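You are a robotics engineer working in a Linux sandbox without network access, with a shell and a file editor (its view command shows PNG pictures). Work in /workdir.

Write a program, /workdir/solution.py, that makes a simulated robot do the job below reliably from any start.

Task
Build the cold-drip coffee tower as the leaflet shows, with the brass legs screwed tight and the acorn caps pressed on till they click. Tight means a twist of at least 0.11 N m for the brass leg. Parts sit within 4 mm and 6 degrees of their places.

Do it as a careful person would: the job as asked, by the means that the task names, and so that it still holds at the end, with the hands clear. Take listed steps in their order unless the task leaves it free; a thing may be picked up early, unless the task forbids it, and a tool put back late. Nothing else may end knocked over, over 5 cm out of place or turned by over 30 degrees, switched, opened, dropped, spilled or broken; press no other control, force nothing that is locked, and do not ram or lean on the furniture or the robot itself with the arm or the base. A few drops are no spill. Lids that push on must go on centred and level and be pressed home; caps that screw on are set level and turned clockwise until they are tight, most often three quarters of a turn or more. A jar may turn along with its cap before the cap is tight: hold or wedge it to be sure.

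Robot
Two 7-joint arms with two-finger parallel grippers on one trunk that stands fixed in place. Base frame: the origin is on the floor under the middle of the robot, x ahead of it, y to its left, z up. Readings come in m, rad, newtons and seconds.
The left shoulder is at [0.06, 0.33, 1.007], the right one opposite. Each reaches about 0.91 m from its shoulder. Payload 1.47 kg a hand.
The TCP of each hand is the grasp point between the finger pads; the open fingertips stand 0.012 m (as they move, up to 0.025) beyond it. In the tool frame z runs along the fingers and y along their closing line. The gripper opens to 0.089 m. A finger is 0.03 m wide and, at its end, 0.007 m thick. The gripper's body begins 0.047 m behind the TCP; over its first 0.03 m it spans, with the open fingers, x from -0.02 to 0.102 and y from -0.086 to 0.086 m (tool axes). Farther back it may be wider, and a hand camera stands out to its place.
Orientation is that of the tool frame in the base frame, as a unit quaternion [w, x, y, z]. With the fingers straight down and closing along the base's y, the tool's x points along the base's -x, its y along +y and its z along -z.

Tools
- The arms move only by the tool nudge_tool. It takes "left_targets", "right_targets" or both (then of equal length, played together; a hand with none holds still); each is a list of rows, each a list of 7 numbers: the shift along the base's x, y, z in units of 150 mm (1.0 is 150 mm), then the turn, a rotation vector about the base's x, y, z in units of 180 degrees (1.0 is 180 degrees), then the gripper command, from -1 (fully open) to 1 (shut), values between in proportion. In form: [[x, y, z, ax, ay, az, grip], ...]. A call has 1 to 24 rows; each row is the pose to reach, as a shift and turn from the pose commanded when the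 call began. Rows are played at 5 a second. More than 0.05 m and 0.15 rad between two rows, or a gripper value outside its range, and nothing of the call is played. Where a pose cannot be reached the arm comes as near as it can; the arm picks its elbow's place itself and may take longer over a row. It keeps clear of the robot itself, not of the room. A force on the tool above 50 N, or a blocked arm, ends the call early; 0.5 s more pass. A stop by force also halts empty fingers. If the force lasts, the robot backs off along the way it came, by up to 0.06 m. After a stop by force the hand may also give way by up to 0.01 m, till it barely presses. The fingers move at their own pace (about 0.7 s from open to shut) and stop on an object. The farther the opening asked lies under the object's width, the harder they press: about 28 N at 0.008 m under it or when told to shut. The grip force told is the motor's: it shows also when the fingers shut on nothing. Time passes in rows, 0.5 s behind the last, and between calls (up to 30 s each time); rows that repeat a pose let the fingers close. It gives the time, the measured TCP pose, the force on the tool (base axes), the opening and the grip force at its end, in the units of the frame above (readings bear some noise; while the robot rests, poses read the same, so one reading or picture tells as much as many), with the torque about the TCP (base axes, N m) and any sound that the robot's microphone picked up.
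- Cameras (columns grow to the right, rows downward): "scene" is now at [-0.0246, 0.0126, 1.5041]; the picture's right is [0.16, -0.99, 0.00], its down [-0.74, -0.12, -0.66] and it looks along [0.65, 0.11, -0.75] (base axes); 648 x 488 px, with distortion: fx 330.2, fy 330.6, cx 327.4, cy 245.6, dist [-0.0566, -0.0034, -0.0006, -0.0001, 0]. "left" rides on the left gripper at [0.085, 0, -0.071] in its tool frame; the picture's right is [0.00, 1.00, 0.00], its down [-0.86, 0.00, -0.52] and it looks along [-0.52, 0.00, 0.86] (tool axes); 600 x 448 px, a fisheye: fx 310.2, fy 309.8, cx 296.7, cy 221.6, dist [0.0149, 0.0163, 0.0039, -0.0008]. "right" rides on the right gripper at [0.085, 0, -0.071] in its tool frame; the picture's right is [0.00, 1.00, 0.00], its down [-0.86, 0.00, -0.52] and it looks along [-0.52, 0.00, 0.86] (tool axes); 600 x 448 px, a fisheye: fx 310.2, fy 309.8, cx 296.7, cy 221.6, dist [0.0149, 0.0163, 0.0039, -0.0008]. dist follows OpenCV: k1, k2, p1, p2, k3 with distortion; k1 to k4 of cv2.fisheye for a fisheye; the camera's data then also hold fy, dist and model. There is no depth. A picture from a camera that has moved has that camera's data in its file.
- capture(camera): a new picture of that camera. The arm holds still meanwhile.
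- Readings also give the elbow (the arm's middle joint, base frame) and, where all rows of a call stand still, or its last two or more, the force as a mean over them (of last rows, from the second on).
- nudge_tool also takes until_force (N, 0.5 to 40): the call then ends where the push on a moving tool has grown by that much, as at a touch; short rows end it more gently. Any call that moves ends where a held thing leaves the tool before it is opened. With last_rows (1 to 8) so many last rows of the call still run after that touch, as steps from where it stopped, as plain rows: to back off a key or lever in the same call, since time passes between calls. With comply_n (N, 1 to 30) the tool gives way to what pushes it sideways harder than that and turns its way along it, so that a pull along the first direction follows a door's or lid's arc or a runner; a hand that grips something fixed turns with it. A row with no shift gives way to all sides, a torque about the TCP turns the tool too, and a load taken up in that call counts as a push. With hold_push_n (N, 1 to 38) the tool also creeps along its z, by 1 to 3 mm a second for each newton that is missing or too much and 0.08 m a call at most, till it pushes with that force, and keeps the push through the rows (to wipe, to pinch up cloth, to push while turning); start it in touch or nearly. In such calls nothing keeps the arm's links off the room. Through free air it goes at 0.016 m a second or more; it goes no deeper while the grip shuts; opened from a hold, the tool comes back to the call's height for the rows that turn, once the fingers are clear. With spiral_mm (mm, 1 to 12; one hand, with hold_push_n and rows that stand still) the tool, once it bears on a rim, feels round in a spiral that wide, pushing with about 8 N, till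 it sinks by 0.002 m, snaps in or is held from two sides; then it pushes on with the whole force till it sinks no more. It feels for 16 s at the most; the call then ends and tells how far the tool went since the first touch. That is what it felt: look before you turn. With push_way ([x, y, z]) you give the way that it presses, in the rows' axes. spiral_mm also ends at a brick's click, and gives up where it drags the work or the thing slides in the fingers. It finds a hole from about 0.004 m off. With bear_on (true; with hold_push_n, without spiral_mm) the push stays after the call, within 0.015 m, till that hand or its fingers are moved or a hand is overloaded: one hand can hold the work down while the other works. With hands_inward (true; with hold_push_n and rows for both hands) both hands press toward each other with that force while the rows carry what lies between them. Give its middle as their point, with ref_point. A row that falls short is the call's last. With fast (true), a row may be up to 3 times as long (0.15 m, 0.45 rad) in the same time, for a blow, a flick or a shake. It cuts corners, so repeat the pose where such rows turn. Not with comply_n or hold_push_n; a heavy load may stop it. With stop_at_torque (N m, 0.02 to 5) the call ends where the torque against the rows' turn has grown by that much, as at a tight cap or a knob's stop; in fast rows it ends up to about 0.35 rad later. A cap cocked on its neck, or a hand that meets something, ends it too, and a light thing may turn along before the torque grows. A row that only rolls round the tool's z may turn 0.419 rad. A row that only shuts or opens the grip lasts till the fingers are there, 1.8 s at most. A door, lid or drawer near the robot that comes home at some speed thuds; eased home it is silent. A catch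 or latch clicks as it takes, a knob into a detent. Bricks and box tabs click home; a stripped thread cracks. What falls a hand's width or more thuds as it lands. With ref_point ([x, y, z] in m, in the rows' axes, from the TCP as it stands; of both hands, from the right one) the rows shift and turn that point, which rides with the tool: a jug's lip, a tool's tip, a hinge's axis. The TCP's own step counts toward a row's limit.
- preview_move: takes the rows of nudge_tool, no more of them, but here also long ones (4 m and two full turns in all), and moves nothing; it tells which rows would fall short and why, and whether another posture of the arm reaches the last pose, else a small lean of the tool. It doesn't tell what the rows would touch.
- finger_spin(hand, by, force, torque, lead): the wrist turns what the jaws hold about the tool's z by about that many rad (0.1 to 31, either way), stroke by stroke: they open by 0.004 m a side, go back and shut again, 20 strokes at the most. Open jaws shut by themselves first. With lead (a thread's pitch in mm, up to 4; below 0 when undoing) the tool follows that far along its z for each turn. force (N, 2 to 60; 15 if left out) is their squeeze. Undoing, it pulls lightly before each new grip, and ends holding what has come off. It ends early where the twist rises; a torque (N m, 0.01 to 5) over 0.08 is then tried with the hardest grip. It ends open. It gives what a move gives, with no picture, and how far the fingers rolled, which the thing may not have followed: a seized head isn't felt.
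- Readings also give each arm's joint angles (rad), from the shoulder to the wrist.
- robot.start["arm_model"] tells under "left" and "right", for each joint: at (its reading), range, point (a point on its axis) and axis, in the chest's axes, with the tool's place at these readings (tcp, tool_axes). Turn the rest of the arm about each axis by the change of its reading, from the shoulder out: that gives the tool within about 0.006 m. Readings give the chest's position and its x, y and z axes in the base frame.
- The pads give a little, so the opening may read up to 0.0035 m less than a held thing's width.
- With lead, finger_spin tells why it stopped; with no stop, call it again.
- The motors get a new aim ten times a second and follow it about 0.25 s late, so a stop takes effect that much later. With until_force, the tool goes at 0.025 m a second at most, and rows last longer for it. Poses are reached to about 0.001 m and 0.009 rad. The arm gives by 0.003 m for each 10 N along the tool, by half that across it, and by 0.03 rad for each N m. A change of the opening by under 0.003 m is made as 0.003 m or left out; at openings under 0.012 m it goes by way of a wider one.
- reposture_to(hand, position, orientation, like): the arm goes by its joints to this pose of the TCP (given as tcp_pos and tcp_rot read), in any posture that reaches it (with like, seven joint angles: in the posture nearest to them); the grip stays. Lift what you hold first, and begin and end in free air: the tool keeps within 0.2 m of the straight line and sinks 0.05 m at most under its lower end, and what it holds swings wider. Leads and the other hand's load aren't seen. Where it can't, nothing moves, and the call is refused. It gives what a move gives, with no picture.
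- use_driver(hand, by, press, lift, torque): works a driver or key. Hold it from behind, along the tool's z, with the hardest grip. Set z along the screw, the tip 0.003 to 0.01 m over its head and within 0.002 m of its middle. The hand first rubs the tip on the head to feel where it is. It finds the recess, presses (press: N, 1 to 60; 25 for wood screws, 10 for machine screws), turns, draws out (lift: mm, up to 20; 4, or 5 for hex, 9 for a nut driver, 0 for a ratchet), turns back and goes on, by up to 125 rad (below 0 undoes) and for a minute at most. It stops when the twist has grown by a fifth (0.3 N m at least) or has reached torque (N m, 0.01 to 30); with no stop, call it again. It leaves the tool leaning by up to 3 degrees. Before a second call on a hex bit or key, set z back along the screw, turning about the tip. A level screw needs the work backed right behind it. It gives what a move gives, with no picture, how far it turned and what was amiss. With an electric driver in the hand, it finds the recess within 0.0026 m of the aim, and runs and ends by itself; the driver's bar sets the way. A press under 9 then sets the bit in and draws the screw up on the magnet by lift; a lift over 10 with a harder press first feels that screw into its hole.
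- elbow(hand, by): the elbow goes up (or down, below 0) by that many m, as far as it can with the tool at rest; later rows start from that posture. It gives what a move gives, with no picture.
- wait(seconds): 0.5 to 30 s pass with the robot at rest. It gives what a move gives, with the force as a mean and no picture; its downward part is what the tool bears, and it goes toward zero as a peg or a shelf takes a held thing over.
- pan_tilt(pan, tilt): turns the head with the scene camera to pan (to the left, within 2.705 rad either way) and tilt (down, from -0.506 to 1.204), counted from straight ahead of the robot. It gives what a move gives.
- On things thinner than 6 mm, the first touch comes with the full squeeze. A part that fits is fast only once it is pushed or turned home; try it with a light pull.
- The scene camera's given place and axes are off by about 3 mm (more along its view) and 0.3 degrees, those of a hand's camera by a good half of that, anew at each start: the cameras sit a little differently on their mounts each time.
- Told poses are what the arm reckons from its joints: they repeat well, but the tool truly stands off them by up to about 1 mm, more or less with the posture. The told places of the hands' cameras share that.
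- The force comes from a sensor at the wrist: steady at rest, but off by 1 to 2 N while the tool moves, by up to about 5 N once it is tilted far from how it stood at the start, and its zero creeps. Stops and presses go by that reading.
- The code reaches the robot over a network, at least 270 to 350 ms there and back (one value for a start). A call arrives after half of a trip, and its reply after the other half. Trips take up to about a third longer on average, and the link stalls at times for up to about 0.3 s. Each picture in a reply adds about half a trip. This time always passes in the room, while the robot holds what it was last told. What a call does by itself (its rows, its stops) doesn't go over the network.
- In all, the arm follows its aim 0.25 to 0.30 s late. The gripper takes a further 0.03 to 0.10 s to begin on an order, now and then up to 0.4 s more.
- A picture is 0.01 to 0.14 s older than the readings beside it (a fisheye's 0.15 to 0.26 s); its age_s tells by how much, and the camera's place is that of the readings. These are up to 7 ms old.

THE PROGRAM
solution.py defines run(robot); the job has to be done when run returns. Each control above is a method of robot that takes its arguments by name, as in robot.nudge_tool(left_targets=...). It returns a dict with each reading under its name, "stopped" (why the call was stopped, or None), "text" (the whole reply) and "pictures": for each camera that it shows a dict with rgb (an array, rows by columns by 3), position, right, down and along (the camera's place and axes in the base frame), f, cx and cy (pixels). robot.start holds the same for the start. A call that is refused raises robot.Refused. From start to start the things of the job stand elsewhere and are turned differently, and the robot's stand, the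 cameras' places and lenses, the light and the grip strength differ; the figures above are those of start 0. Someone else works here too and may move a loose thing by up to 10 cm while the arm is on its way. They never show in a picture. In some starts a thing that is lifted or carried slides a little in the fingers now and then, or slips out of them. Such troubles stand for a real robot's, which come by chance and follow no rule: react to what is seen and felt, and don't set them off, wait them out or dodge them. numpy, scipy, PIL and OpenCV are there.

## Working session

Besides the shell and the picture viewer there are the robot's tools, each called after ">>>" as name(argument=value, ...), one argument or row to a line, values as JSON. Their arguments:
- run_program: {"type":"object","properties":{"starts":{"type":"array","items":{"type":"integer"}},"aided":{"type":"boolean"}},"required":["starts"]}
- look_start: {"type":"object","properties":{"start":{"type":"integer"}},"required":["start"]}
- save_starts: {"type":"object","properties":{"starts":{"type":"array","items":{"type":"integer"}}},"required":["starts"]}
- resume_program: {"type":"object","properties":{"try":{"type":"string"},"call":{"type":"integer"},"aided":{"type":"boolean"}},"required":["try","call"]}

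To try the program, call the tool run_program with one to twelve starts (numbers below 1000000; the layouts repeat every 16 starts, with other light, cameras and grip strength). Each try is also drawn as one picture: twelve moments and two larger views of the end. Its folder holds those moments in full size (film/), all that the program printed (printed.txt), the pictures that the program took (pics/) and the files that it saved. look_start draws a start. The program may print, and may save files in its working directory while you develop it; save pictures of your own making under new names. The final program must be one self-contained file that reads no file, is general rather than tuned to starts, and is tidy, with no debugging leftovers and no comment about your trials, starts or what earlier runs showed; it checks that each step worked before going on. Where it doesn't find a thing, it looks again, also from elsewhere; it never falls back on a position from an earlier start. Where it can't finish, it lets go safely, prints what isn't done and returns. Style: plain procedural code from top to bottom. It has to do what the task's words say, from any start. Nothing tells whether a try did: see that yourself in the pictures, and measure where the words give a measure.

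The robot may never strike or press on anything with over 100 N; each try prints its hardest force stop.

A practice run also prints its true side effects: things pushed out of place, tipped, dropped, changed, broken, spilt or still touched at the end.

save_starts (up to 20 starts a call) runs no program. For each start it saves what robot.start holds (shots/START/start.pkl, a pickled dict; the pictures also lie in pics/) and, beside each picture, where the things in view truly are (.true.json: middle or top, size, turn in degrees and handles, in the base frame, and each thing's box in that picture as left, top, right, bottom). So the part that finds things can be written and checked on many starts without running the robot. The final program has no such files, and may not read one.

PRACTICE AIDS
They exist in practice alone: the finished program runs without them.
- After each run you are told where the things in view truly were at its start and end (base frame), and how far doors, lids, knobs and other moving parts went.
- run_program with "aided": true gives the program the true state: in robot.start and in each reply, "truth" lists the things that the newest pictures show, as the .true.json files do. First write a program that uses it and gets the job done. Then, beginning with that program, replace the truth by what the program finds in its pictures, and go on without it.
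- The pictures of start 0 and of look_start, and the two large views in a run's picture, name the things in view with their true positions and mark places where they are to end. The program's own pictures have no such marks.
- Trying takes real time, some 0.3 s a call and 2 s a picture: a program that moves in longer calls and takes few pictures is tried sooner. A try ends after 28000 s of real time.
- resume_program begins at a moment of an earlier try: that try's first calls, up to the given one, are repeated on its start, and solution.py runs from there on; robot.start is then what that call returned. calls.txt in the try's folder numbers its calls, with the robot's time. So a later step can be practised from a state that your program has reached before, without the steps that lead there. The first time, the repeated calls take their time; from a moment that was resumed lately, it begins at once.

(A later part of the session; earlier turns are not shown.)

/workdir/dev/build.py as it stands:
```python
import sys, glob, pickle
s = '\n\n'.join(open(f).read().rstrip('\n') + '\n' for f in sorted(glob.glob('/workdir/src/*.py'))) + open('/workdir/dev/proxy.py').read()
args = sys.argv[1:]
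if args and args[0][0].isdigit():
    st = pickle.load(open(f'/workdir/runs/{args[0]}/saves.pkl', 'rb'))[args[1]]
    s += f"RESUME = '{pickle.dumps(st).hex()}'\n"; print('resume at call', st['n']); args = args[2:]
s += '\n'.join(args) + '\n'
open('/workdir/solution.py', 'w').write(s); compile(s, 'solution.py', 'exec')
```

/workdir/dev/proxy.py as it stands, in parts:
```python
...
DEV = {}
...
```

```bash
cd /workdir && cat dev/proxy.py dev/final.py dev/odd.py dev/show.py; cat src/b2_parts.py
```

```text
# ---- development only
import pickle as _pk, traceback as _tb, time as _tm
class Proxy:
    def __init__(s, robot):
        s.r = robot; s.start = robot.start; s.n = 0; s.meta = []; s.last = dict(robot.start); s.truth = robot.start.get('truth', [])
        s.log = open('log.txt', 'w'); s.Refused = robot.Refused
    def __getattr__(s, name):
        def f(**kw):
            r = getattr(s.r, name)(**kw); s.n += 1
            s.last.update({k: v for k, v in r.items() if k != 'pictures'})
            if name == 'capture':
                s.truth = r.get('truth', [])
                s.meta.append(dict(n=s.n, cam=kw['camera'], tag=DEV.get('tag'), truth=s.truth, read={k: v for k, v in s.last.items() if k.startswith(kw['camera'])}))
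                s.say(f"{s.n:4d} capture {kw['camera']} #{len(s.meta) - 1}")
            elif name != 'preview_move':
                h = kw.get('hand') or ('left' if 'left_targets' in kw else 'right')
                extra = [l for l in r['text'].split('\n') if not l.startswith(('time', 'left_', 'right_', 'chest', 'head', 'left joints', 'right joints', 'stops so far', 'stopped'))]
                st = (r['stopped'] or '').split('; the commanded')[0].replace('the force on the tool changed by as much as was asked', 'TOUCH').replace('stopped in ', '')
                opts = {k: v for k, v in kw.items() if not k.endswith('targets') and k not in ('hand', 'push_way')}
                s.say(f"{s.n:4d} {r['time']:6.1f} {h[0]} {' '.join('%.1f' % (1000 * x) for x in r[h + '_tcp_pos'])} F{r[h + '_contact_force']} Tz{r[h + '_wrist_torque'][2]} gap{r[h + '_finger_gap'] * 1000:.1f} J6,7 {np.round(r[h + '_joint angles'][5:], 1).tolist()} {opts or ''} {st[:130]} {extra or ''}")
            return r
        return f
    def say(s, t):
        s.log.write(t + '\n'); s.log.flush()
DEV = {}
def dbg(*a):
    np.set_printoptions(precision=4, suppress=True); a = [np.round(x, 1) if isinstance(x, np.ndarray) and a[0] in ("hold", "tower", "seated", "sighted", "pin", "pins", "over seat", "after spiral", "NOTE pushed", "cap touch") else x for x in a]
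    DEV['p'].say('     > ' + ' '.join(('%.4g' % x) if isinstance(x, float) else str(x) for x in a))
_run = run
def run(robot):
    p = DEV['p'] = Proxy(robot)
    try: _run(p)
    except Exception:
        t = _tb.format_exc(); p.say(t); print(t.splitlines()[-1])
    _pk.dump(p.meta, open('meta.pkl', 'wb'))
_TN = {'carafe': 'cold brew carafe', 'lid': 'drip tank lid', 'base': 'coffee tower base'}
def TRUTH(part, place, heading=0.0):
    T = [t for t in DEV['p'].truth if t['name'] == _TN.get(part['name'], part['name'])]
    if not T: return ''
    t = min(T, key=lambda t: apart(t['centre'], place) + abs(t['foot_top_z'][0] - place[2]))
    if apart(t['centre'], place) > 0.15: return ''
    d = turned(np.array(t['centre'][:2]) - place[:2], -heading) * 1000
    return 'TRUE-est %.1f %.1f z%.1f tilt %s' % (*d, (t['foot_top_z'][0] - place[2]) * 1000, t['tilt']) + (' yaw %.1f' % np.degrees(wrap(np.radians(t['yaw']) - place[3], np.pi)) if 'half' in part else '')
_PARTS = {p['name']: p for p in (BASE, LEG, CARAFE, WIDE, CUP, FILTER, POST, NARROW, CAP, TANK, LID)}
def _save(name, world):
    dbg('=====', name, 'call', DEV['p'].n)
    w = {**world, 'things': [{**t, 'part': t['part']['name']} for t in world['things']]}
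    DEV.setdefault('saves', {})[name] = dict(n=DEV['p'].n, step=DEV['step'], world=_pk.dumps(w), arms=[{k: a[k] for k in ('mount', 'opening')} for a in DEV['arms']])
    _pk.dump(DEV['saves'], open('saves.pkl', 'wb'))
def _load(left, right, world):
    DEV['arms'] = left, right
    if 'RESUME' not in globals(): return 0
    s = _pk.loads(bytes.fromhex(RESUME)); world.update(_pk.loads(s['world'])); DEV['p'].n = s['n']
    for t in world['things']: t['part'] = _PARTS[t['part']]; t.setdefault('fumbles', 0); t.setdefault('stock', t['place'])
    for a, d in zip((left, right), s['arms']): a.update(d)
    return s['step']
DEV.update(save=_save, load=_load)
def _refuse(part):
    n = DEV.get('REFUSE', {}).get(part['name'], 0)
    if n: DEV['REFUSE'][part['name']] = n - 1
    return n > 0
DEV['refuse'] = _refuse
def _drop(arm, world, thing, put, frac):
    """Practice only: lets go of the held part at a fraction of its way."""
    part, real = thing['part'], globals()['travel']
    def fake(arm, poses, rest=0, **o):
        globals()['travel'] = real
        k = int(len(poses) * frac)
        follow(arm, poses[:k + 1])
        arm['opening'] = min(FULL_OPENING, part['width'] + 0.008)
        here = pose_of(arm); nxt = poses[min(k + 1, len(poses) - 1)]
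        follow(arm, [here + 0.3 * (nxt - here)], step=0.003, turn=0.02, rest=2)
        dbg('NOTE dropped', part['name'], frac, arm['position'])
        raise Slipped
    globals()['travel'] = fake
    go(arm, world, put + [0, 0, part['depth'] + 0.012, 0, 0])
def _hook(arm, world, thing, put):
    todo = DEV.get('DROP', {}).get(thing['part']['name'])
    if todo:
        frac = todo.pop(0)
        if frac is not None: _drop(arm, world, thing, put, frac)
    return False
DEV['topple'] = _hook
def TRUTH6(part, place):
    T = [t for t in DEV['p'].truth if t['name'] == _TN.get(part['name'], part['name'])]
    if not T: return ''
    mid = middle_of(part, place); t = min(T, key=lambda t: np.linalg.norm(t['centre'] - mid))
    return 'TRUE-est %.1f %.1f %.1f tilt %s est %.0f' % (*((t['centre'] - mid) * 1000), t['tilt'], np.degrees(np.linalg.norm(place[4:])))
"""Builds the clean solution.py from src/."""
import ast, glob, re
s = '\n\n'.join(open(f).read().rstrip('\n') + '\n' for f in sorted(glob.glob('/workdir/src/*.py')))
s = s.replace(" and not DEV['refuse'](part)", '')
for line in ("    first = DEV['load'](left, right, world)\n", "        if number < first: continue\n",
             "        DEV['step'] = number; DEV['save'](step.__name__, world)\n",
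             "            if DEV['topple'](arm, world, thing, put): continue\n"):
    assert s.count(line) == 1, line
    s = s.replace(line, '')
def is_dev(n):
    return isinstance(n, ast.Expr) and isinstance(n.value, ast.Call) and re.match(r'dbg|DEV', ast.unparse(n.value.func))
drop = set()
for n in ast.walk(ast.parse(s)):
    if is_dev(n): drop |= set(range(n.lineno, n.end_lineno + 1))
s = ''.join(l for i, l in enumerate(s.splitlines(True), 1) if i not in drop)
assert not re.search('dbg|DEV|TRUTH', s)
compile(s, 'solution.py', 'exec'); open('/workdir/solution.py', 'w').write(s)
for i, l in enumerate(s.splitlines(), 1):
    if len(l) > 120: print('long', i, l.strip()[:60])
tree = ast.parse(s)
loads = [n.id for n in ast.walk(tree) if isinstance(n, ast.Name) and isinstance(n.ctx, ast.Load)]
for n in tree.body:
    if isinstance(n, ast.FunctionDef):
        used = {m.id for m in ast.walk(n) if isinstance(m, ast.Name) and isinstance(m.ctx, ast.Load)}
        stored = {m.id for m in ast.walk(n) if isinstance(m, ast.Name) and isinstance(m.ctx, ast.Store)} | {a.arg for a in n.args.args}
        if stored - used - {'_', 'left', 'right'}: print('unused in', n.name, stored - used - {'_'})
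        if n.name not in loads and n.name != 'run': print('unused function', n.name)
    if isinstance(n, ast.Assign):
        for m in ast.walk(n.targets[0]):
            if isinstance(m, ast.Name) and m.id not in loads: print('unused const', m.id)
print(len(s.splitlines()), 'lines')
import sys,re,glob
for f in sorted(glob.glob(f'/workdir/runs/{sys.argv[1]}*/log.txt')):
    print('##',f.split('/')[-2]); sec=''
    for l in open(f):
        l=l.rstrip(); odd=False
        if '=====' in l: sec=l.split()[2]; continue
        m=re.search(r'TRUE-est (\S+) (\S+) z(\S+) tilt (\S+)',l)
        if '> hold' in l and m and (abs(float(m[3]))>1.5 or float(m[4])>1): odd=True
        if '> seated' in l and m and (abs(float(m[3]))>1.5 and 'cap' not in l or float(m[4])>1): odd=True
        if any(k in l for k in('hunt','SLIP','spiral','heard','blocked','reach','Unfinished:','left the tool','Error','NOTE')) and "heard: snap']" not in l and 'hunt base' not in l: odd=True
        m=re.search(r'> (sighted|tower|seated) .*\] (\S+)',l)
        if m and float(m[2])<float(sys.argv[2] if len(sys.argv)>2 else 0.42): odd=True
        if '> hold' in l: l=re.sub(r'(\.\d)\d+',r'\1',l) if 0 else l
        if odd: print(sec,re.sub(r' +',' ',l)[:230])
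import sys,re,glob
f=glob.glob(f'/workdir/runs/{sys.argv[1]}*/log.txt')[0]
L=open(f).read().split('\n'); a=int(sys.argv[2]) if len(sys.argv)>2 else 0; b=int(sys.argv[3]) if len(sys.argv)>3 else 10**6
n=0
for l in L:
    m=re.match(r'\s*(\d+) ',l)
    if m: n=int(m[1])
    if a<=n<=b and ' capture ' not in l:
        l=re.sub(r'^\s*(\d+)\s+\d+\.\d ',r'\1 ',l); l=re.sub(r'Tz\S+ ','',l); l=l.replace("{'until_force': ",'u{').replace('J6,7 ','')
        print(re.sub(r' +',' ',l)[:170])
# ------------------------------------------------------------------- parts

TABLE = 0.755
TRAY = 0.761
CORNERS = np.array([[1, 1], [-1, 1], [-1, -1], [1, -1]]) * [0.058, 0.048]
NEAR_SIDE, FAR_SIDE = (-85, 85), (95, 265)


def at_corners(model, z=0.0):
    return np.vstack([placed(model, corner, z) for corner in CORNERS])


def pin(low, high):
    return np.vstack([rim(0.0037, high - 0.001, arc=FAR_SIDE, count=8), flanks(0.0039, low + 0.003, high - 0.002)])


def rod(bare, shoulder, top):
    return np.vstack([flanks(0.0088, bare, shoulder), rim(0.009, shoulder, arc=(-140, 140), count=16),
                      pin(shoulder, top)])


def held_rod(bare, shoulder, top):
    return np.vstack([rim(0.0088, 0, arc=(-70, 70), count=10), flanks(0.0088, 0.002, bare)[::3],
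                      rim(0.009, shoulder, arc=(-140, 140), count=20), pin(shoulder, top),
                      rim(0.003, top, arc=NEAR_SIDE, count=8)])


def profile(*stretches):
    """A round part seen from its side, from the (radius, low, high) of its stretches."""
    return np.vstack([flanks(*stretch) for stretch in stretches]
                     + [rim(radius, z, arc=(-70, 70), count=min(8, round(500 * radius)))
                        for radius, *ends in stretches for z in ends])


def shelf(hole, corner):
    return np.vstack([oblong(0.075, 0.065, 0.012), rim(hole, 0.012), at_corners(corner)])


def pin_top(height):
    return np.vstack([pin(0.012, height), rim(0.003, height)])


# level: where the foot stands at first; seat: where it stands in the tower; depth: how far it goes in;
# slack: how far off that height a touch still counts as home; tip: height of the fingertips over the foot
# in the grip; width and opening: of the jaws, shut and open; held, fitted: models for these states.
RING = np.vstack([rim(0.0417, 0.0285), rim(0.039, 0.0285)])
BORE = rim(0.0047, 0.012)
BASE = dict(name='base', level=TABLE, half=(0.085, 0.075), height=0.031, deck=0.024, core=RING,
            model=np.vstack([oblong(0.0841, 0.0741, 0.024, count=24), RING, at_corners(rim(0.002, 0.031))]))
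LEG = dict(name='brass leg', level=TRAY, radius=0.009, height=0.142, seat=0.783, depth=0.003, slack=0.0023,
           tip=0.080, width=0.018, opening=0.040, model=rod(0.04, 0.110, 0.142), held=held_rod(0.07, 0.110, 0.142))
CARAFE = dict(name='carafe', level=TRAY, radius=0.036, height=0.080, seat=0.779, depth=0.005, slack=0.012,
              tip=0.063, width=0.052, opening=0.074,
              model=np.vstack([rim(0.0267, 0.08), rim(0.023, 0.08), rim(0.0268, 0.0645, arc=(-70, 70)),
                               rim(0.036, 0.049, arc=NEAR_SIDE), rim(0.036, 0, arc=(-70, 70))]))
WIDE = dict(name='wide-hole shelf', level=0.779, half=(0.075, 0.065), height=0.012, deck=0.012, seat=0.889,
            depth=0.032, slack=0.008, tip=0.001, width=0.039, opening=0.054, core=rim(0.026, 0.012),
            model=shelf(0.026, BORE), fitted=shelf(0.026, pin_top(0.032)))
CUP = dict(name='grounds cup', level=TRAY, radius=0.032, height=0.068, seat=0.879, depth=0.022, slack=0.012,
           tip=0.042, width=0.050, opening=0.072,
           model=np.vstack([rim(0.0254, 0.068), rim(0.0222, 0.068), rim(0.032, 0.022, arc=(-110, 110)),
                            rim(0.025, 0.026, arc=NEAR_SIDE)]))
FILTER = dict(name='stem filter', level=TRAY, radius=0.018, height=0.082, seat=0.883, depth=0.065, slack=0.015,
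              tip=0.069, width=0.0135, opening=0.036,
              model=np.vstack([rim(0.018, 0.005), rim(0.0066, 0.081, arc=FAR_SIDE, count=10),
                               rim(0.0066, 0.069, arc=NEAR_SIDE, count=10), flanks(0.0066, 0.07, 0.08)]))
POST = dict(name='black post', level=TRAY, radius=0.009, height=0.116, seat=0.901, depth=0.020, slack=0.010,
            tip=0.055, width=0.018, opening=0.040, model=rod(0.035, 0.095, 0.116), held=held_rod(0.045, 0.095, 0.116))
NARROW = dict(name='narrow-hole shelf', level=0.779, half=(0.075, 0.065), height=0.012, deck=0.012, seat=0.996,
              depth=0.021, slack=0.008, tip=0.001, width=0.0473, opening=0.061, core=rim(0.0177, 0.012),
              model=shelf(0.0177, BORE), fitted=shelf(0.0177, pin_top(0.021)))
CAP = dict(name='acorn cap', level=TRAY, radius=0.009, height=0.021, seat=1.0095, depth=0.0075, slack=0.004,
           tip=0.0025, width=0.017, opening=0.034,
           model=np.vstack([dome(0.0089, 0.012), flanks(0.0088, 0.001, 0.012),
                            rim(0.0088, 0, arc=NEAR_SIDE, count=10)]))
TANK = dict(name='drip tank', level=TRAY, radius=0.036, height=0.100, seat=0.984, depth=0.024, slack=0.012,
            tip=0.072, width=0.072, opening=0.089,
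            model=np.vstack([rim(0.0364, 0.1), rim(0.0334, 0.1), rim(0.036, 0.0216), rim(0.0167, 0.0234)]))
LID = dict(name='lid', level=TRAY, radius=0.037, height=0.033, seat=1.076, depth=0.008, slack=0.012,
           tip=0.016, width=0.017, opening=0.040,
           model=np.vstack([rim(0.0372, 0.014, arc=FAR_SIDE), rim(0.0372, 0.011, arc=NEAR_SIDE), rim(0.0063, 0.033)]))

# For a part that has fallen, waist: how far from its foot it is gripped; sway: how far it may lean when it
# is let go; side: its edges once it has toppled.
LEG.update(waist=0.09, sway=0.07, side=profile((0.0088, 0, 0.110), (0.0039, 0.114, 0.141)))
CARAFE.update(waist=0.076, sway=0.3, side=profile((0.036, 0, 0.049), (0.0267, 0.0645, 0.08)))
CUP.update(waist=0.055, sway=0.35, side=profile((0.0254, 0.026, 0.068), (0.032, 0.022, 0.026)))
FILTER.update(waist=0.077, sway=0.25, side=profile((0.018, 0, 0.005), (0.002, 0.008, 0.067), (0.0066, 0.069, 0.082)))
POST.update(waist=0.075, sway=0.08, side=profile((0.0088, 0, 0.095), (0.0039, 0.099, 0.115)))
CAP.update(waist=0.018, sway=0.45, side=CAP['model'])
TANK.update(waist=0.07, sway=0.07, side=profile((0.036, 0.023, 0.1), (0.0165, 0.008, 0.022), (0.005, 0, 0.008)))
LID.update(waist=0.024, sway=0.3)

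TOPPLED = 0.8
SURE_MATCH = 0.75
GOOD_MATCH = 0.42
FAIR_MATCH = 0.3
WEAK_MATCH = 0.22


def find(views, part, around, radius, count=1):
    """Up to count places of a part within a radius, as (place, match), best first."""
    if 'core' not in part:
        return search(views, part['model'], around, radius, count)
    found = []
    for place, _ in search(views, part['core'], around, radius, count + 2):
        places = place + np.outer(np.arange(0, np.pi, 0.012) - place[3], [0, 0, 0, 1])
        best = places[match(views, part['model'], places, blur=1.0).argmax()]
        found.append(refine(views, part['model'], best, spread=(0.005, 0.005, 0, 0.03)))
    return best_first(found)[:count]


def hull_points(part, place):
    if 'half' in part:
        flat = box_points([-part['half'][0], -part['half'][1], 0], [*part['half'], 0], 0.015)[:, :2]
    else:
        flat = part['radius'] * np.vstack([direction(np.arange(12) * np.pi / 6).T, [0, 0]])
    points = np.vstack([np.c_[flat, np.full(len(flat), z)] for z in (0, part['height'])])
    return place[:3] + attitude(place).apply(points)


def edges_at(part, lean):
    return part.get('side', part['model']) if lean > TOPPLED else part['model']


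def is_teal(view, points, margin=1.12):
    """Whether a view shows the colour of the trays at points."""
    red, green, blue = np.moveaxis(sample(view['rgb'].astype(np.float32), project(view, points)) + 4, -1, 0)
    return (green > margin * red) & (blue > 1.05 * red)


def is_bare_tray(view, part, places):
    """Whether a view shows a tray where the waist of a round part would be."""
    return is_teal(view, on_axis(places, part.get('waist', 0)), 1.3) & ('waist' in part)


def track_askew(views, part, place):
    """The place of a part that lies askew near the given one, and its match."""
    return refine(views, edges_at(part, np.linalg.norm(place[4:])), place,
                  (0.005, 0.005, 0.005, 0.03 * ('half' in part), 0.08, 0.08))


def guess_askew(view, part, around, radius, leans):
    """Places on a level at which one view might show a part with one of the leans."""
    if 'half' in part:
        stances = [(yaw, 0, 0) for yaw in np.arange(0, np.pi, 0.06)]
    else:
        stances = [(0, *(lean * direction(way))) for lean in leans
                   for way in np.arange(0, 2 * np.pi, min(0.3, 0.016 / part['height']) / np.sin(lean))]
    model, guesses, kept = edges_at(part, leans[0]), [], []
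    for stance in stances:
        hull = hull_points(part, np.array([0, 0, 0, *stance]))
        foot = around[:3] - [*hull[:, :2].mean(0), hull[:, 2].min()]
        places = np.pad(grid_around(np.zeros(4), radius, 0.004), ((0, 0), (0, 2))) + [*foot, *stance]
        scores = match([view], model[::1 + len(model) // 40], places, blur=1.8) - is_bare_tray(view, part, places)
        for _ in range(3):
            guesses.append((places[scores.argmax()], scores.max()))
            scores[np.hypot(*(places - guesses[-1][0])[:, :2].T) < 0.015] = -1
    for place, _ in best_first(guesses):
        middle = on_axis(place, part['height'] / 2)
        if len(kept) < 30 and sum(apart(middle, other) < 0.015 for _, other in kept) < 4:
            kept.append((place, middle))
    return [place for place, _ in kept]


def find_askew(views, part, around, radius):
    """Likely places of a part that has fallen on or against something, as (place, match), best first.
    Guesses from single views are rocked, and moved along their lines of sight, until all views agree."""
    random, found = np.random.default_rng(0), []
    spread = np.array([0.002, 0.002, 0.002, 0.03 * ('half' in part), 0.08, 0.08])
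    for leans in [(0.01, 0.3, 0.6)] + [(1.0, 1.3, 1.6, 1.9)] * ('side' in part):
        model = edges_at(part, leans[0])
        for view, rise in zip(views[-2:], (0, 0.015)):
            for place in guess_askew(view, part, around[:3] + rise * UP, radius, leans):
                sight = (view['position'] - place[:3]) / (view['position'][2] - place[2])
                for scale, blur in ((1, 2.5), (0.6, 2), (0.35, 1.3), (0.2, 1.0)):
                    steps = random.normal(size=(300, 7)) * scale * (np.arange(300) > 0)[:, None]
                    trials = place + steps[:, :6] * spread
                    trials[:, :3] += (0.015 * steps[:, 6:] * sight + attitude(place).apply(part['height'] / 2 * UP)
                                      - attitude(trials).apply(part['height'] / 2 * UP))
                    place = trials[match(views, model[::1 + len(model) // 40], trials, blur).argmax()]
                if sum(is_bare_tray(other, part, place) for other in views) < len(views) / 2:
                    found.append((place, match(views, model, place)[0]))
    return best_first(track_askew(views, part, place) for place, _ in best_first(found)[:30])


def find_trays(view):
    """The corners of the two teal trays, the left one first."""
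    step = 0.004
    x, y = np.meshgrid(np.arange(0.25, 1.05, step), np.arange(-0.8, 0.8, step))
    teal = is_teal(view, np.dstack([x, y, 0 * x + TRAY])).astype(np.uint8)
    teal = cv2.morphologyEx(teal, cv2.MORPH_CLOSE, np.ones((3, 3)))
    contours = cv2.findContours(teal, cv2.RETR_EXTERNAL, cv2.CHAIN_APPROX_SIMPLE)[0]
    boxes = sorted((cv2.minAreaRect(c) for c in contours), key=lambda box: -box[1][0] * box[1][1])[:2]
    trays = [cv2.boxPoints(box) * step + [x.min(), y.min()] for box in boxes if min(box[1]) * step > 0.15]
    return sorted(trays, key=lambda corners: -corners[:, 1].mean())


def fit_mount(views, things, mount, reaches):
    """The camera's mounting error that makes its views agree about the (part, place) things."""
    seen = [[i for i, view in enumerate(views) if in_view(view, part, place)] for part, place in things]

    def scene(values):
        moved = [remounted(view, values[:6]) for view in views]
        return [(moved[i], part['model'], place + [dx, dy, 0, turn])
                for (part, place), indices, (dx, dy, turn) in zip(things, seen, values[6:].reshape(-1, 3))
                for i in indices]

    spread = [0.002, 0.002, 0.003, 0.0013, 0.0013, 0.0013] + [0.005, 0.005, 0.03] * len(things)
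    return fit_edges(scene, [*mount, *np.zeros(3 * len(things))], spread, reaches)[:6]


def in_view(view, part, place):
    middles = outline(view, part['model'], place)[0]
    return apart(view['position'], place) < 0.27 and sample(view['clear'], middles).mean() > 0.5


def track(views, part, place, radius=0.008):
    """A part's place near where it is expected, and its match."""
    step = 0.03 * ('half' in part)
    starts = [search(views, part['model'], place + [0, 0, 0, turn], radius, spacing=radius)[0][0]
              for turn in np.unique(np.arange(-3, 4) * step)]
    fits = [refine(views, part['model'], start, (0.003, 0.003, 0, step), reaches=(3, 2, 1.5)) for start in starts]
    return best_first(fits)[0]
```

```bash
cd /workdir && cat > /tmp/rd.py <<'EOF'
def _seeded(robot):
    rng = np.random.default_rng(int(robot.start['pictures']['scene']['rgb'].astype(np.int64).sum()) + SALT)
    kinds = list(rng.choice(KINDS, COUNT, replace=False))
    DEV['DROP'] = {}
    for k in kinds:
        skip = int(rng.integers(4)) if k in ('brass leg', 'black post', 'acorn cap') else 0
        DEV['DROP'][str(k)] = [None] * skip + [round(float(rng.uniform(*FRAC)), 2)]
    print(DEV['DROP'])
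_run2 = run
def run(robot):
    _seeded(robot); _run2(robot)
EOF
python3 dev/build.py "SALT=1; COUNT=3; FRAC=(0.05,0.6); KINDS=['brass leg','wide-hole shelf','narrow-hole shelf','black post','carafe','grounds cup','stem filter','drip tank','acorn cap','lid']" "$(cat /tmp/rd.py)" && tail -15 solution.py; grep -h -B1 -A3 "left the tool" runs/03[3-5]*/log.txt 2>/dev/null | head -20; grep -l "left the tool" runs/*/calls.txt 2>/dev/null | head
```

```text
    if not T: return ''
    mid = middle_of(part, place); t = min(T, key=lambda t: np.linalg.norm(t['centre'] - mid))
    return 'TRUE-est %.1f %.1f %.1f tilt %s est %.0f' % (*((t['centre'] - mid) * 1000), t['tilt'], np.degrees(np.linalg.norm(place[4:])))
SALT=1; COUNT=3; FRAC=(0.05,0.6); KINDS=['brass leg','wide-hole shelf','narrow-hole shelf','black post','carafe','grounds cup','stem filter','drip tank','acorn cap','lid']
def _seeded(robot):
    rng = np.random.default_rng(int(robot.start['pictures']['scene']['rgb'].astype(np.int64).sum()) + SALT)
    kinds = list(rng.choice(KINDS, COUNT, replace=False))
    DEV['DROP'] = {}
    for k in kinds:
        skip = int(rng.integers(4)) if k in ('brass leg', 'black post', 'acorn cap') else 0
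        DEV['DROP'][str(k)] = [None] * skip + [round(float(rng.uniform(*FRAC)), 2)]
    print(DEV['DROP'])
_run2 = run
def run(robot):
    _seeded(robot); _run2(robot)
 511 1357.8 r 709.1 -360.9 851.0 F[0.0, 0.2, 0.2] Tz-0.01 gap72.0 J6,7 [1.1, 0.0]   
 512 1360.2 r 708.3 -361.3 890.4 F[-0.2, -0.2, 0.1] Tz-0.02 gap0.0 J6,7 [1.2, 0.0]  row 7 (right hand): the held thing left the tool 
     > SLIPPED
 513 1361.9 r 708.3 -361.3 890.7 F[-0.2, -0.4, 0.1] Tz-0.02 gap88.7 J6,7 [1.2, 0.0]   
 514 1364.2 r 678.4 -361.7 1000.1 F[-0.3, 0.0, 0.2] Tz0.0 gap88.7 J6,7 [0.9, -0.0]   
--
     > hold brass leg [ 0.2 -0.1 -0.1  0.   1. ] 0.6447 [ 0.3 -0.1 -0.   0.   1.9] 0.6439 TRUE-est -0.6 0.6 z-0.4 tilt 0
 122  456.1 l 643.8 272.2 931.2 F[-0.1, -0.2, -0.1] Tz0.0 gap0.0 J6,7 [1.1, -0.0]  row 7 (left hand): the held thing left the tool 
     > SLIPPED
 123  457.5 l 643.7 272.0 930.9 F[0.1, -0.2, 0.3] Tz0.01 gap40.0 J6,7 [1.1, -0.0]   
 124  459.8 l 613.7 272.3 999.7 F[0.0, 0.1, 0.4] Tz0.01 gap40.0 J6,7 [0.8, 0.0]   
--
     > hold brass leg [-0.1 -0.2  0.1  0.  -2. ] 0.5322 [  0.   -0.2   0.4   0.  -10.4] 0.5387 TRUE-est -0.0 0.3 z-0.2 tilt 0
 147  606.1 l 730.1 213.5 933.3 F[-0.7, 0.7, -0.3] Tz0.0 gap0.0 J6,7 [0.8, -0.0]  row 6 (left hand): the held thing left the tool 
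     > SLIPPED
 148  607.7 l 729.9 213.4 933.2 F[-0.4, 0.5, 0.3] Tz-0.01 gap40.0 J6,7 [0.8, -0.0]   
 149  609.8 l 700.1 213.4 1000.0 F[-0.6, 0.3, 0.0] Tz-0.01 gap40.0 J6,7 [0.9, 0.0]   
```

>>> run_program(
  starts=[0,1,2,3,4,5,6,12],
  aided=true,
)

```text
start 0: the program ran to its end; ended at 1014 s after 300 calls; force stops 0; side effects: none; picture: runs/039_start0/film.png
truly, at the start (base frame, m): coffee tower base middle [0.63, 0.106, 0.77], turned -114.0 degrees; wide-hole shelf middle [0.526, 0.47, 0.785], turned -100.0 degrees; narrow-hole shelf middle [0.688, 0.442, 0.785], turned -100.0 degrees; black post middle [0.459, -0.145, 0.819], turned -76.0 degrees; black post middle [0.537, -0.125, 0.819], turned -76.0 degrees; black post middle [0.614, -0.106, 0.819], turned -76.0 degrees; black post middle [0.692, -0.086, 0.819], turned -76.0 degrees; cold brew carafe middle [0.508, -0.316, 0.801], turned -76.0 degrees; grounds cup middle [0.617, -0.299, 0.795], turned -76.0 degrees; stem filter middle [0.592, -0.227, 0.802], turned 55.0 degrees; drip tank middle [0.73, -0.257, 0.811], turned -76.0 degrees; drip tank lid middle [0.669, -0.168, 0.777], turned -76.0 degrees; brass leg middle [0.466, 0.343, 0.832], turned -100.0 degrees; brass leg middle [0.544, 0.329, 0.832], turned -100.0 degrees; brass leg middle [0.623, 0.315, 0.832], turned -100.0 degrees; brass leg middle [0.702, 0.302, 0.832], turned -100.0 degrees
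truly, at the end (base frame, m): coffee tower base middle [0.503, 0.09, 0.77], turned -112.0 degrees; wide-hole shelf middle [0.502, 0.09, 0.895], turned -112.0 degrees; narrow-hole shelf middle [0.688, 0.442, 0.785], turned -100.0 degrees; black post middle [0.459, -0.145, 0.819], turned -76.0 degrees; black post middle [0.537, -0.125, 0.819], turned -76.0 degrees; black post middle [0.614, -0.106, 0.819], turned -76.0 degrees; black post middle [0.692, -0.086, 0.819], turned -76.0 degrees; cold brew carafe middle [0.503, 0.09, 0.819], turned -11.0 degrees; grounds cup middle [0.502, 0.091, 0.913], turned -12.0 degrees; stem filter middle [0.495, -0.046, 0.767], turned -175.0 degrees; drip tank middle [0.73, -0.257, 0.811], turned -76.0 degrees; drip tank lid middle [0.669, -0.168, 0.777], turned -76.0 degrees; brass leg middle [0.526, 0.019, 0.85], turned -136.0 degrees; brass leg middle [0.569, 0.126, 0.85], turned -117.0 degrees; brass leg middle [0.437, 0.055, 0.85], turned -136.0 degrees; brass leg middle [0.48, 0.162, 0.85], turned -118.0 degrees
{'stem filter': [0.43], 'narrow-hole shelf': [0.14], 'wide-hole shelf': [0.27]}
Stopped: the fallen stem filter cannot be gripped.
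Not done: set filter, set posts, lay narrow shelf, press caps, set tank, set lid

start 1: the program ran to its end; ended at 2088 s after 538 calls; force stops 0; side effects: none; picture: runs/039_start1/film.png
truly, at the start (base frame, m): coffee tower base middle [0.716, 0.062, 0.77], turned 80.0 degrees; wide-hole shelf middle [0.613, 0.387, 0.785], turned -82.0 degrees; narrow-hole shelf middle [0.776, 0.408, 0.785], turned -82.0 degrees; black post middle [0.56, -0.18, 0.819], turned -81.0 degrees; black post middle [0.639, -0.168, 0.819], turned -81.0 degrees; black post middle [0.718, -0.156, 0.819], turned -81.0 degrees; black post middle [0.797, -0.144, 0.819], turned -81.0 degrees; cold brew carafe middle [0.591, -0.355, 0.801], turned -81.0 degrees; grounds cup middle [0.702, -0.349, 0.795], turned -81.0 degrees; stem filter middle [0.691, -0.257, 0.802], turned -101.0 degrees; drip tank middle [0.818, -0.318, 0.811], turned -81.0 degrees; drip tank lid middle [0.767, -0.224, 0.777], turned -81.0 degrees; brass leg middle [0.594, 0.247, 0.832], turned -82.0 degrees; brass leg middle [0.673, 0.257, 0.832], turned -82.0 degrees; brass leg middle [0.752, 0.268, 0.832], turned -82.0 degrees; brass leg middle [0.832, 0.278, 0.832], turned -82.0 degrees
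truly, at the end (base frame, m): coffee tower base middle [0.595, 0.039, 0.77], turned 78.0 degrees; wide-hole shelf middle [0.594, 0.04, 0.895], turned 78.0 degrees; narrow-hole shelf middle [0.776, 0.408, 0.785], turned -82.0 degrees; black post middle [0.56, -0.18, 0.819], turned -81.0 degrees; black post middle [0.634, -0.083, 0.813], turned -88.0 degrees; black post middle [0.559, 0.106, 0.959], turned -67.0 degrees; black post middle [0.654, 0.086, 0.959], turned -64.0 degrees; cold brew carafe middle [0.595, 0.039, 0.819], turned 2.0 degrees; grounds cup middle [0.594, 0.039, 0.913], turned -44.0 degrees; stem filter middle [0.594, 0.038, 0.924], turned -73.0 degrees; drip tank middle [0.818, -0.318, 0.811], turned -81.0 degrees; drip tank lid middle [0.767, -0.224, 0.777], turned -81.0 degrees; brass leg middle [0.63, -0.027, 0.85], turned -104.0 degrees; brass leg middle [0.654, 0.086, 0.85], turned -89.0 degrees; brass leg middle [0.536, -0.008, 0.85], turned -109.0 degrees; brass leg middle [0.56, 0.106, 0.85], turned -101.0 degrees
{'brass leg': [None, 0.44], 'black post': [None, None, 0.46], 'wide-hole shelf': [0.48]}
Stopped: the black post could not be fitted.
Not done: set posts, lay narrow shelf, press caps, set tank, set lid

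start 2: the program ran to its end; ended at 2009 s after 682 calls; force stops 0; side effects: none; picture: runs/039_start2/film.png
truly, at the start (base frame, m): coffee tower base middle [0.702, 0.135, 0.77], turned 109.0 degrees; wide-hole shelf middle [0.552, 0.441, 0.785], turned -83.0 degrees; narrow-hole shelf middle [0.715, 0.462, 0.785], turned -83.0 degrees; black post middle [0.529, -0.04, 0.819], turned -92.0 degrees; black post middle [0.609, -0.042, 0.819], turned -92.0 degrees; black post middle [0.689, -0.044, 0.819], turned -92.0 degrees; black post middle [0.769, -0.047, 0.819], turned -92.0 degrees; cold brew carafe middle [0.528, -0.218, 0.801], turned -92.0 degrees; grounds cup middle [0.638, -0.231, 0.795], turned -92.0 degrees; stem filter middle [0.586, -0.143, 0.802], turned -92.0 degrees; drip tank middle [0.758, -0.222, 0.811], turned -92.0 degrees; drip tank lid middle [0.725, -0.12, 0.777], turned -92.0 degrees; brass leg middle [0.532, 0.301, 0.832], turned -83.0 degrees; brass leg middle [0.611, 0.311, 0.832], turned -83.0 degrees; brass leg middle [0.691, 0.322, 0.832], turned -83.0 degrees; brass leg middle [0.77, 0.332, 0.832], turned -83.0 degrees
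truly, at the end (base frame, m): coffee tower base middle [0.554, 0.118, 0.77], turned 113.0 degrees; wide-hole shelf middle [0.554, 0.118, 0.895], turned 113.0 degrees; narrow-hole shelf middle [0.555, 0.118, 1.002], turned 113.0 degrees; black post middle [0.533, 0.046, 0.959], turned -5.0 degrees; black post middle [0.488, 0.152, 0.959], turned -60.0 degrees; black post middle [0.622, 0.083, 0.959], turned -80.0 degrees; black post middle [0.576, 0.19, 0.959], turned -68.0 degrees; cold brew carafe middle [0.555, 0.118, 0.819], turned -80.0 degrees; grounds cup middle [0.553, 0.118, 0.913], turned -60.0 degrees; stem filter middle [0.553, 0.118, 0.924], turned -69.0 degrees; drip tank middle [0.556, 0.119, 1.034], turned -59.0 degrees; drip tank lid middle [0.556, 0.12, 1.093], turned -67.0 degrees; brass leg middle [0.621, 0.083, 0.85], turned 33.0 degrees; brass leg middle [0.533, 0.046, 0.85], turned -111.0 degrees; brass leg middle [0.576, 0.19, 0.85], turned -94.0 degrees; brass leg middle [0.488, 0.152, 0.85], turned -100.0 degrees
{'carafe': [0.42], 'acorn cap': [None, None, 0.55], 'brass leg': [0.3]}
The tower is built.

start 3: the program ran to its end; ended at 1238 s after 304 calls; force stops 0; side effects: none; picture: runs/039_start3/film.png
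truly, at the start (base frame, m): coffee tower base middle [0.658, 0.083, 0.77], turned -6.0 degrees; wide-hole shelf middle [0.531, 0.413, 0.785], turned -87.0 degrees; narrow-hole shelf middle [0.695, 0.422, 0.785], turned -87.0 degrees; black post middle [0.479, -0.117, 0.819], turned -83.0 degrees; black post middle [0.559, -0.108, 0.819], turned -83.0 degrees; black post middle [0.638, -0.098, 0.819], turned -83.0 degrees; black post middle [0.718, -0.088, 0.819], turned -83.0 degrees; cold brew carafe middle [0.506, -0.293, 0.801], turned -83.0 degrees; grounds cup middle [0.617, -0.29, 0.795], turned -83.0 degrees; stem filter middle [0.552, -0.211, 0.802], turned -83.0 degrees; drip tank middle [0.734, -0.262, 0.811], turned -83.0 degrees; drip tank lid middle [0.685, -0.166, 0.777], turned -83.0 degrees; brass leg middle [0.501, 0.275, 0.832], turned -87.0 degrees; brass leg middle [0.58, 0.28, 0.832], turned -87.0 degrees; brass leg middle [0.66, 0.284, 0.832], turned -87.0 degrees; brass leg middle [0.74, 0.289, 0.832], turned -87.0 degrees
truly, at the end (base frame, m): coffee tower base middle [0.549, 0.072, 0.77], turned -5.0 degrees; wide-hole shelf middle [0.531, 0.413, 0.785], turned -87.0 degrees; narrow-hole shelf middle [0.695, 0.422, 0.785], turned -87.0 degrees; black post middle [0.48, -0.117, 0.819], turned -84.0 degrees; black post middle [0.558, -0.108, 0.819], turned -79.0 degrees; black post middle [0.638, -0.098, 0.819], turned -83.0 degrees; black post middle [0.718, -0.088, 0.819], turned -83.0 degrees; cold brew carafe middle [0.533, -0.036, 0.798], turned 172.0 degrees; grounds cup middle [0.617, -0.29, 0.795], turned -83.0 degrees; stem filter middle [0.552, -0.211, 0.802], turned -83.0 degrees; drip tank middle [0.734, -0.262, 0.811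], turned -83.0 degrees; drip tank lid middle [0.685, -0.166, 0.777], turned -83.0 degrees; brass leg middle [0.602, 0.02, 0.85], turned -107.0 degrees; brass leg middle [0.61, 0.115, 0.85], turned -98.0 degrees; brass leg middle [0.487, 0.03, 0.85], turned -112.0 degrees; brass leg middle [0.495, 0.125, 0.85], turned -104.0 degrees
{'narrow-hole shelf': [0.35], 'lid': [0.57], 'carafe': [0.49]}
Stopped: the carafe could not be fitted.
Not done: set carafe, lay wide shelf, set cup, set filter, set posts, lay narrow shelf, press caps, set tank, set lid

start 4: the program ran to its end; ended at 1783 s after 627 calls; force stops 0; side effects: none; picture: runs/039_start4/film.png
truly, at the start (base frame, m): coffee tower base middle [0.702, 0.07, 0.77], turned 11.0 degrees; wide-hole shelf middle [0.611, 0.45, 0.785], turned -92.0 degrees; narrow-hole shelf middle [0.775, 0.443, 0.785], turned -92.0 degrees; black post middle [0.574, -0.12, 0.819], turned -86.0 degrees; black post middle [0.654, -0.114, 0.819], turned -86.0 degrees; black post middle [0.734, -0.108, 0.819], turned -86.0 degrees; black post middle [0.814, -0.103, 0.819], turned -86.0 degrees; cold brew carafe middle [0.592, -0.297, 0.801], turned -86.0 degrees; grounds cup middle [0.702, -0.299, 0.795], turned -86.0 degrees; stem filter middle [0.641, -0.217, 0.802], turned -86.0 degrees; drip tank middle [0.821, -0.278, 0.811], turned -86.0 degrees; drip tank lid middle [0.777, -0.18, 0.777], turned -86.0 degrees; brass leg middle [0.567, 0.316, 0.832], turned -92.0 degrees; brass leg middle [0.647, 0.312, 0.832], turned -92.0 degrees; brass leg middle [0.727, 0.309, 0.832], turned -92.0 degrees; brass leg middle [0.807, 0.306, 0.832], turned -92.0 degrees
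truly, at the end (base frame, m): coffee tower base middle [0.594, 0.051, 0.77], turned 12.0 degrees; wide-hole shelf middle [0.594, 0.051, 0.895], turned 12.0 degrees; narrow-hole shelf middle [0.594, 0.051, 1.002], turned -168.0 degrees; black post middle [0.547, -0.008, 0.959], turned -74.0 degrees; black post middle [0.527, 0.086, 0.959], turned -41.0 degrees; black post middle [0.66, 0.017, 0.959], turned -75.0 degrees; black post middle [0.641, 0.111, 0.959], turned -66.0 degrees; cold brew carafe middle [0.594, 0.052, 0.819], turned -77.0 degrees; grounds cup middle [0.594, 0.051, 0.913], turned -53.0 degrees; stem filter middle [0.593, 0.05, 0.924], turned -65.0 degrees; drip tank middle [0.731, -0.279, 0.797], turned -42.0 degrees; drip tank lid middle [0.772, -0.166, 0.777], turned -82.0 degrees; brass leg middle [0.66, 0.016, 0.85], turned -72.0 degrees; brass leg middle [0.641, 0.11, 0.85], turned -105.0 degrees; brass leg middle [0.547, -0.008, 0.85], turned -119.0 degrees; brass leg middle [0.527, 0.086, 0.85], turned -110.0 degrees
{'wide-hole shelf': [0.2], 'lid': [0.29], 'drip tank': [0.54]}
Stopped: the drip tank cannot be found.
Not done: set tank, set lid

start 5: the program ran to its end; ended at 1652 s after 618 calls; force stops 0; side effects: none; picture: runs/039_start5/film.png
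truly, at the start (base frame, m): coffee tower base middle [0.633, 0.114, 0.77], turned -146.0 degrees; wide-hole shelf middle [0.525, 0.456, 0.785], turned -89.0 degrees; narrow-hole shelf middle [0.689, 0.459, 0.785], turned -89.0 degrees; black post middle [0.469, -0.092, 0.819], turned -84.0 degrees; black post middle [0.549, -0.083, 0.819], turned -84.0 degrees; black post middle [0.628, -0.074, 0.819], turned -84.0 degrees; black post middle [0.708, -0.065, 0.819], turned -84.0 degrees; cold brew carafe middle [0.493, -0.268, 0.801], turned -84.0 degrees; grounds cup middle [0.604, -0.266, 0.795], turned -84.0 degrees; stem filter middle [0.54, -0.186, 0.802], turned -84.0 degrees; drip tank middle [0.722, -0.24, 0.811], turned -84.0 degrees; drip tank lid middle [0.674, -0.144, 0.777], turned -84.0 degrees; brass leg middle [0.49, 0.32, 0.832], turned -89.0 degrees; brass leg middle [0.57, 0.321, 0.832], turned -89.0 degrees; brass leg middle [0.65, 0.323, 0.832], turned -89.0 degrees; brass leg middle [0.73, 0.324, 0.832], turned -89.0 degrees
truly, at the end (base frame, m): coffee tower base middle [0.527, 0.116, 0.77], turned -145.0 degrees; wide-hole shelf middle [0.527, 0.115, 0.895], turned -145.0 degrees; narrow-hole shelf middle [0.527, 0.116, 1.002], turned -145.0 degrees; black post middle [0.507, 0.043, 0.959], turned -70.0 degrees; black post middle [0.452, 0.122, 0.959], turned -71.0 degrees; black post middle [0.602, 0.11, 0.959], turned -68.0 degrees; black post middle [0.547, 0.188, 0.959], turned -59.0 degrees; cold brew carafe middle [0.527, 0.117, 0.819], turned -59.0 degrees; grounds cup middle [0.527, 0.115, 0.913], turned -49.0 degrees; stem filter middle [0.526, 0.115, 0.924], turned -58.0 degrees; drip tank middle [0.528, 0.117, 1.034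], turned -47.0 degrees; drip tank lid middle [0.528, 0.117, 1.093], turned -64.0 degrees; brass leg middle [0.602, 0.11, 0.85], turned -104.0 degrees; brass leg middle [0.507, 0.043, 0.85], turned -120.0 degrees; brass leg middle [0.547, 0.189, 0.85], turned -99.0 degrees; brass leg middle [0.452, 0.122, 0.85], turned -110.0 degrees
{'acorn cap': [None, 0.07], 'lid': [0.08], 'narrow-hole shelf': [0.28]}
The tower is built.

start 6: the program ran to its end; ended at 1617 s after 552 calls; force stops 0; side effects: dripper post1 on the floor; dripper post3 is still touched; picture: runs/039_start6/film.png
truly, at the start (base frame, m): coffee tower base middle [0.662, 0.001, 0.77], turned 127.0 degrees; wide-hole shelf middle [0.492, 0.349, 0.785], turned -90.0 degrees; narrow-hole shelf middle [0.656, 0.35, 0.785], turned -90.0 degrees; black post middle [0.479, -0.214, 0.819], turned -88.0 degrees; black post middle [0.559, -0.211, 0.819], turned -88.0 degrees; black post middle [0.638, -0.207, 0.819], turned -88.0 degrees; black post middle [0.718, -0.204, 0.819], turned -88.0 degrees; cold brew carafe middle [0.491, -0.392, 0.801], turned -88.0 degrees; grounds cup middle [0.602, -0.397, 0.795], turned -88.0 degrees; stem filter middle [0.543, -0.313, 0.802], turned -88.0 degrees; drip tank middle [0.721, -0.379, 0.811], turned -88.0 degrees; drip tank lid middle [0.68, -0.28, 0.777], turned -88.0 degrees; brass leg middle [0.454, 0.212, 0.832], turned -90.0 degrees; brass leg middle [0.534, 0.213, 0.832], turned -90.0 degrees; brass leg middle [0.614, 0.213, 0.832], turned -90.0 degrees; brass leg middle [0.694, 0.214, 0.832], turned -90.0 degrees
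truly, at the end (base frame, m): coffee tower base middle [0.509, -0.009, 0.77], turned 133.0 degrees; wide-hole shelf middle [0.509, -0.008, 0.895], turned 133.0 degrees; narrow-hole shelf middle [0.656, 0.349, 0.785], turned -88.0 degrees; black post middle [0.347, -0.084, 0.009], turned 165.0 degrees; black post middle [0.514, -0.084, 0.959], turned -92.0 degrees; black post middle [0.168, -0.026, 0.1], turned 123.0 degrees; black post middle [0.587, -0.275, 0.77], turned -15.0 degrees; cold brew carafe middle [0.509, -0.008, 0.819], turned -122.0 degrees; grounds cup middle [0.509, -0.01, 0.913], turned -41.0 degrees; stem filter middle [0.509, -0.011, 0.924], turned -52.0 degrees; drip tank middle [0.721, -0.379, 0.811], turned -88.0 degrees; drip tank lid middle [0.68, -0.28, 0.777], turned -88.0 degrees; brass leg middle [0.584, -0.018, 0.85], turned -105.0 degrees; brass leg middle [0.513, -0.084, 0.85], turned -115.0 degrees; brass leg middle [0.504, 0.066, 0.85], turned -105.0 degrees; brass leg middle [0.434, 0.001, 0.85], turned -116.0 degrees
{'narrow-hole shelf': [0.6], 'acorn cap': [None, 0.54], 'drip tank': [0.39]}
Stopped: the narrow-hole shelf could not be fitted.
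Not done: lay narrow shelf, press caps, set tank, set lid

start 12: the program ran to its end; ended at 870 s after 195 calls; force stops 0; side effects: none; picture: runs/039_start12/film.png
truly, at the start (base frame, m): coffee tower base middle [0.628, -0.018, 0.77], turned -163.0 degrees; wide-hole shelf middle [0.518, 0.331, 0.785], turned -86.0 degrees; narrow-hole shelf middle [0.682, 0.341, 0.785], turned -86.0 degrees; black post middle [0.479, -0.18, 0.819], turned -92.0 degrees; black post middle [0.559, -0.182, 0.819], turned -92.0 degrees; black post middle [0.639, -0.184, 0.819], turned -92.0 degrees; black post middle [0.719, -0.186, 0.819], turned -92.0 degrees; cold brew carafe middle [0.479, -0.358, 0.801], turned -92.0 degrees; grounds cup middle [0.589, -0.371, 0.795], turned -92.0 degrees; stem filter middle [0.536, -0.283, 0.802], turned -92.0 degrees; drip tank middle [0.709, -0.361, 0.811], turned -92.0 degrees; drip tank lid middle [0.675, -0.259, 0.777], turned -92.0 degrees; brass leg middle [0.489, 0.193, 0.832], turned -86.0 degrees; brass leg middle [0.569, 0.198, 0.832], turned -86.0 degrees; brass leg middle [0.649, 0.203, 0.832], turned -86.0 degrees; brass leg middle [0.729, 0.208, 0.832], turned -86.0 degrees
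truly, at the end (base frame, m): coffee tower base middle [0.537, 0.004, 0.77], turned -165.0 degrees; wide-hole shelf middle [0.518, 0.331, 0.785], turned -86.0 degrees; narrow-hole shelf middle [0.682, 0.341, 0.785], turned -86.0 degrees; black post middle [0.48, -0.18, 0.819], turned -91.0 degrees; black post middle [0.559, -0.183, 0.819], turned -87.0 degrees; black post middle [0.639, -0.184, 0.819], turned -92.0 degrees; black post middle [0.719, -0.186, 0.819], turned -92.0 degrees; cold brew carafe middle [0.52, -0.28, 0.797], turned 84.0 degrees; grounds cup middle [0.589, -0.371, 0.795], turned -92.0 degrees; stem filter middle [0.539, -0.309, 0.802], turned -92.0 degrees; drip tank middle [0.709, -0.361, 0.811], turned -92.0 degrees; drip tank lid middle [0.675, -0.259, 0.777], turned -92.0 degrees; brass leg middle [0.606, -0.027, 0.85], turned -100.0 degrees; brass leg middle [0.581, 0.066, 0.85], turned -99.0 degrees; brass leg middle [0.494, -0.057, 0.85], turned -116.0 degrees; brass leg middle [0.469, 0.036, 0.85], turned -110.0 degrees
{'drip tank': [0.41], 'lid': [0.55], 'carafe': [0.46]}
Stopped: the carafe cannot be found.
Not done: set carafe, lay wide shelf, set cup, set filter, set posts, lay narrow shelf, press caps, set tank, set lid
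```

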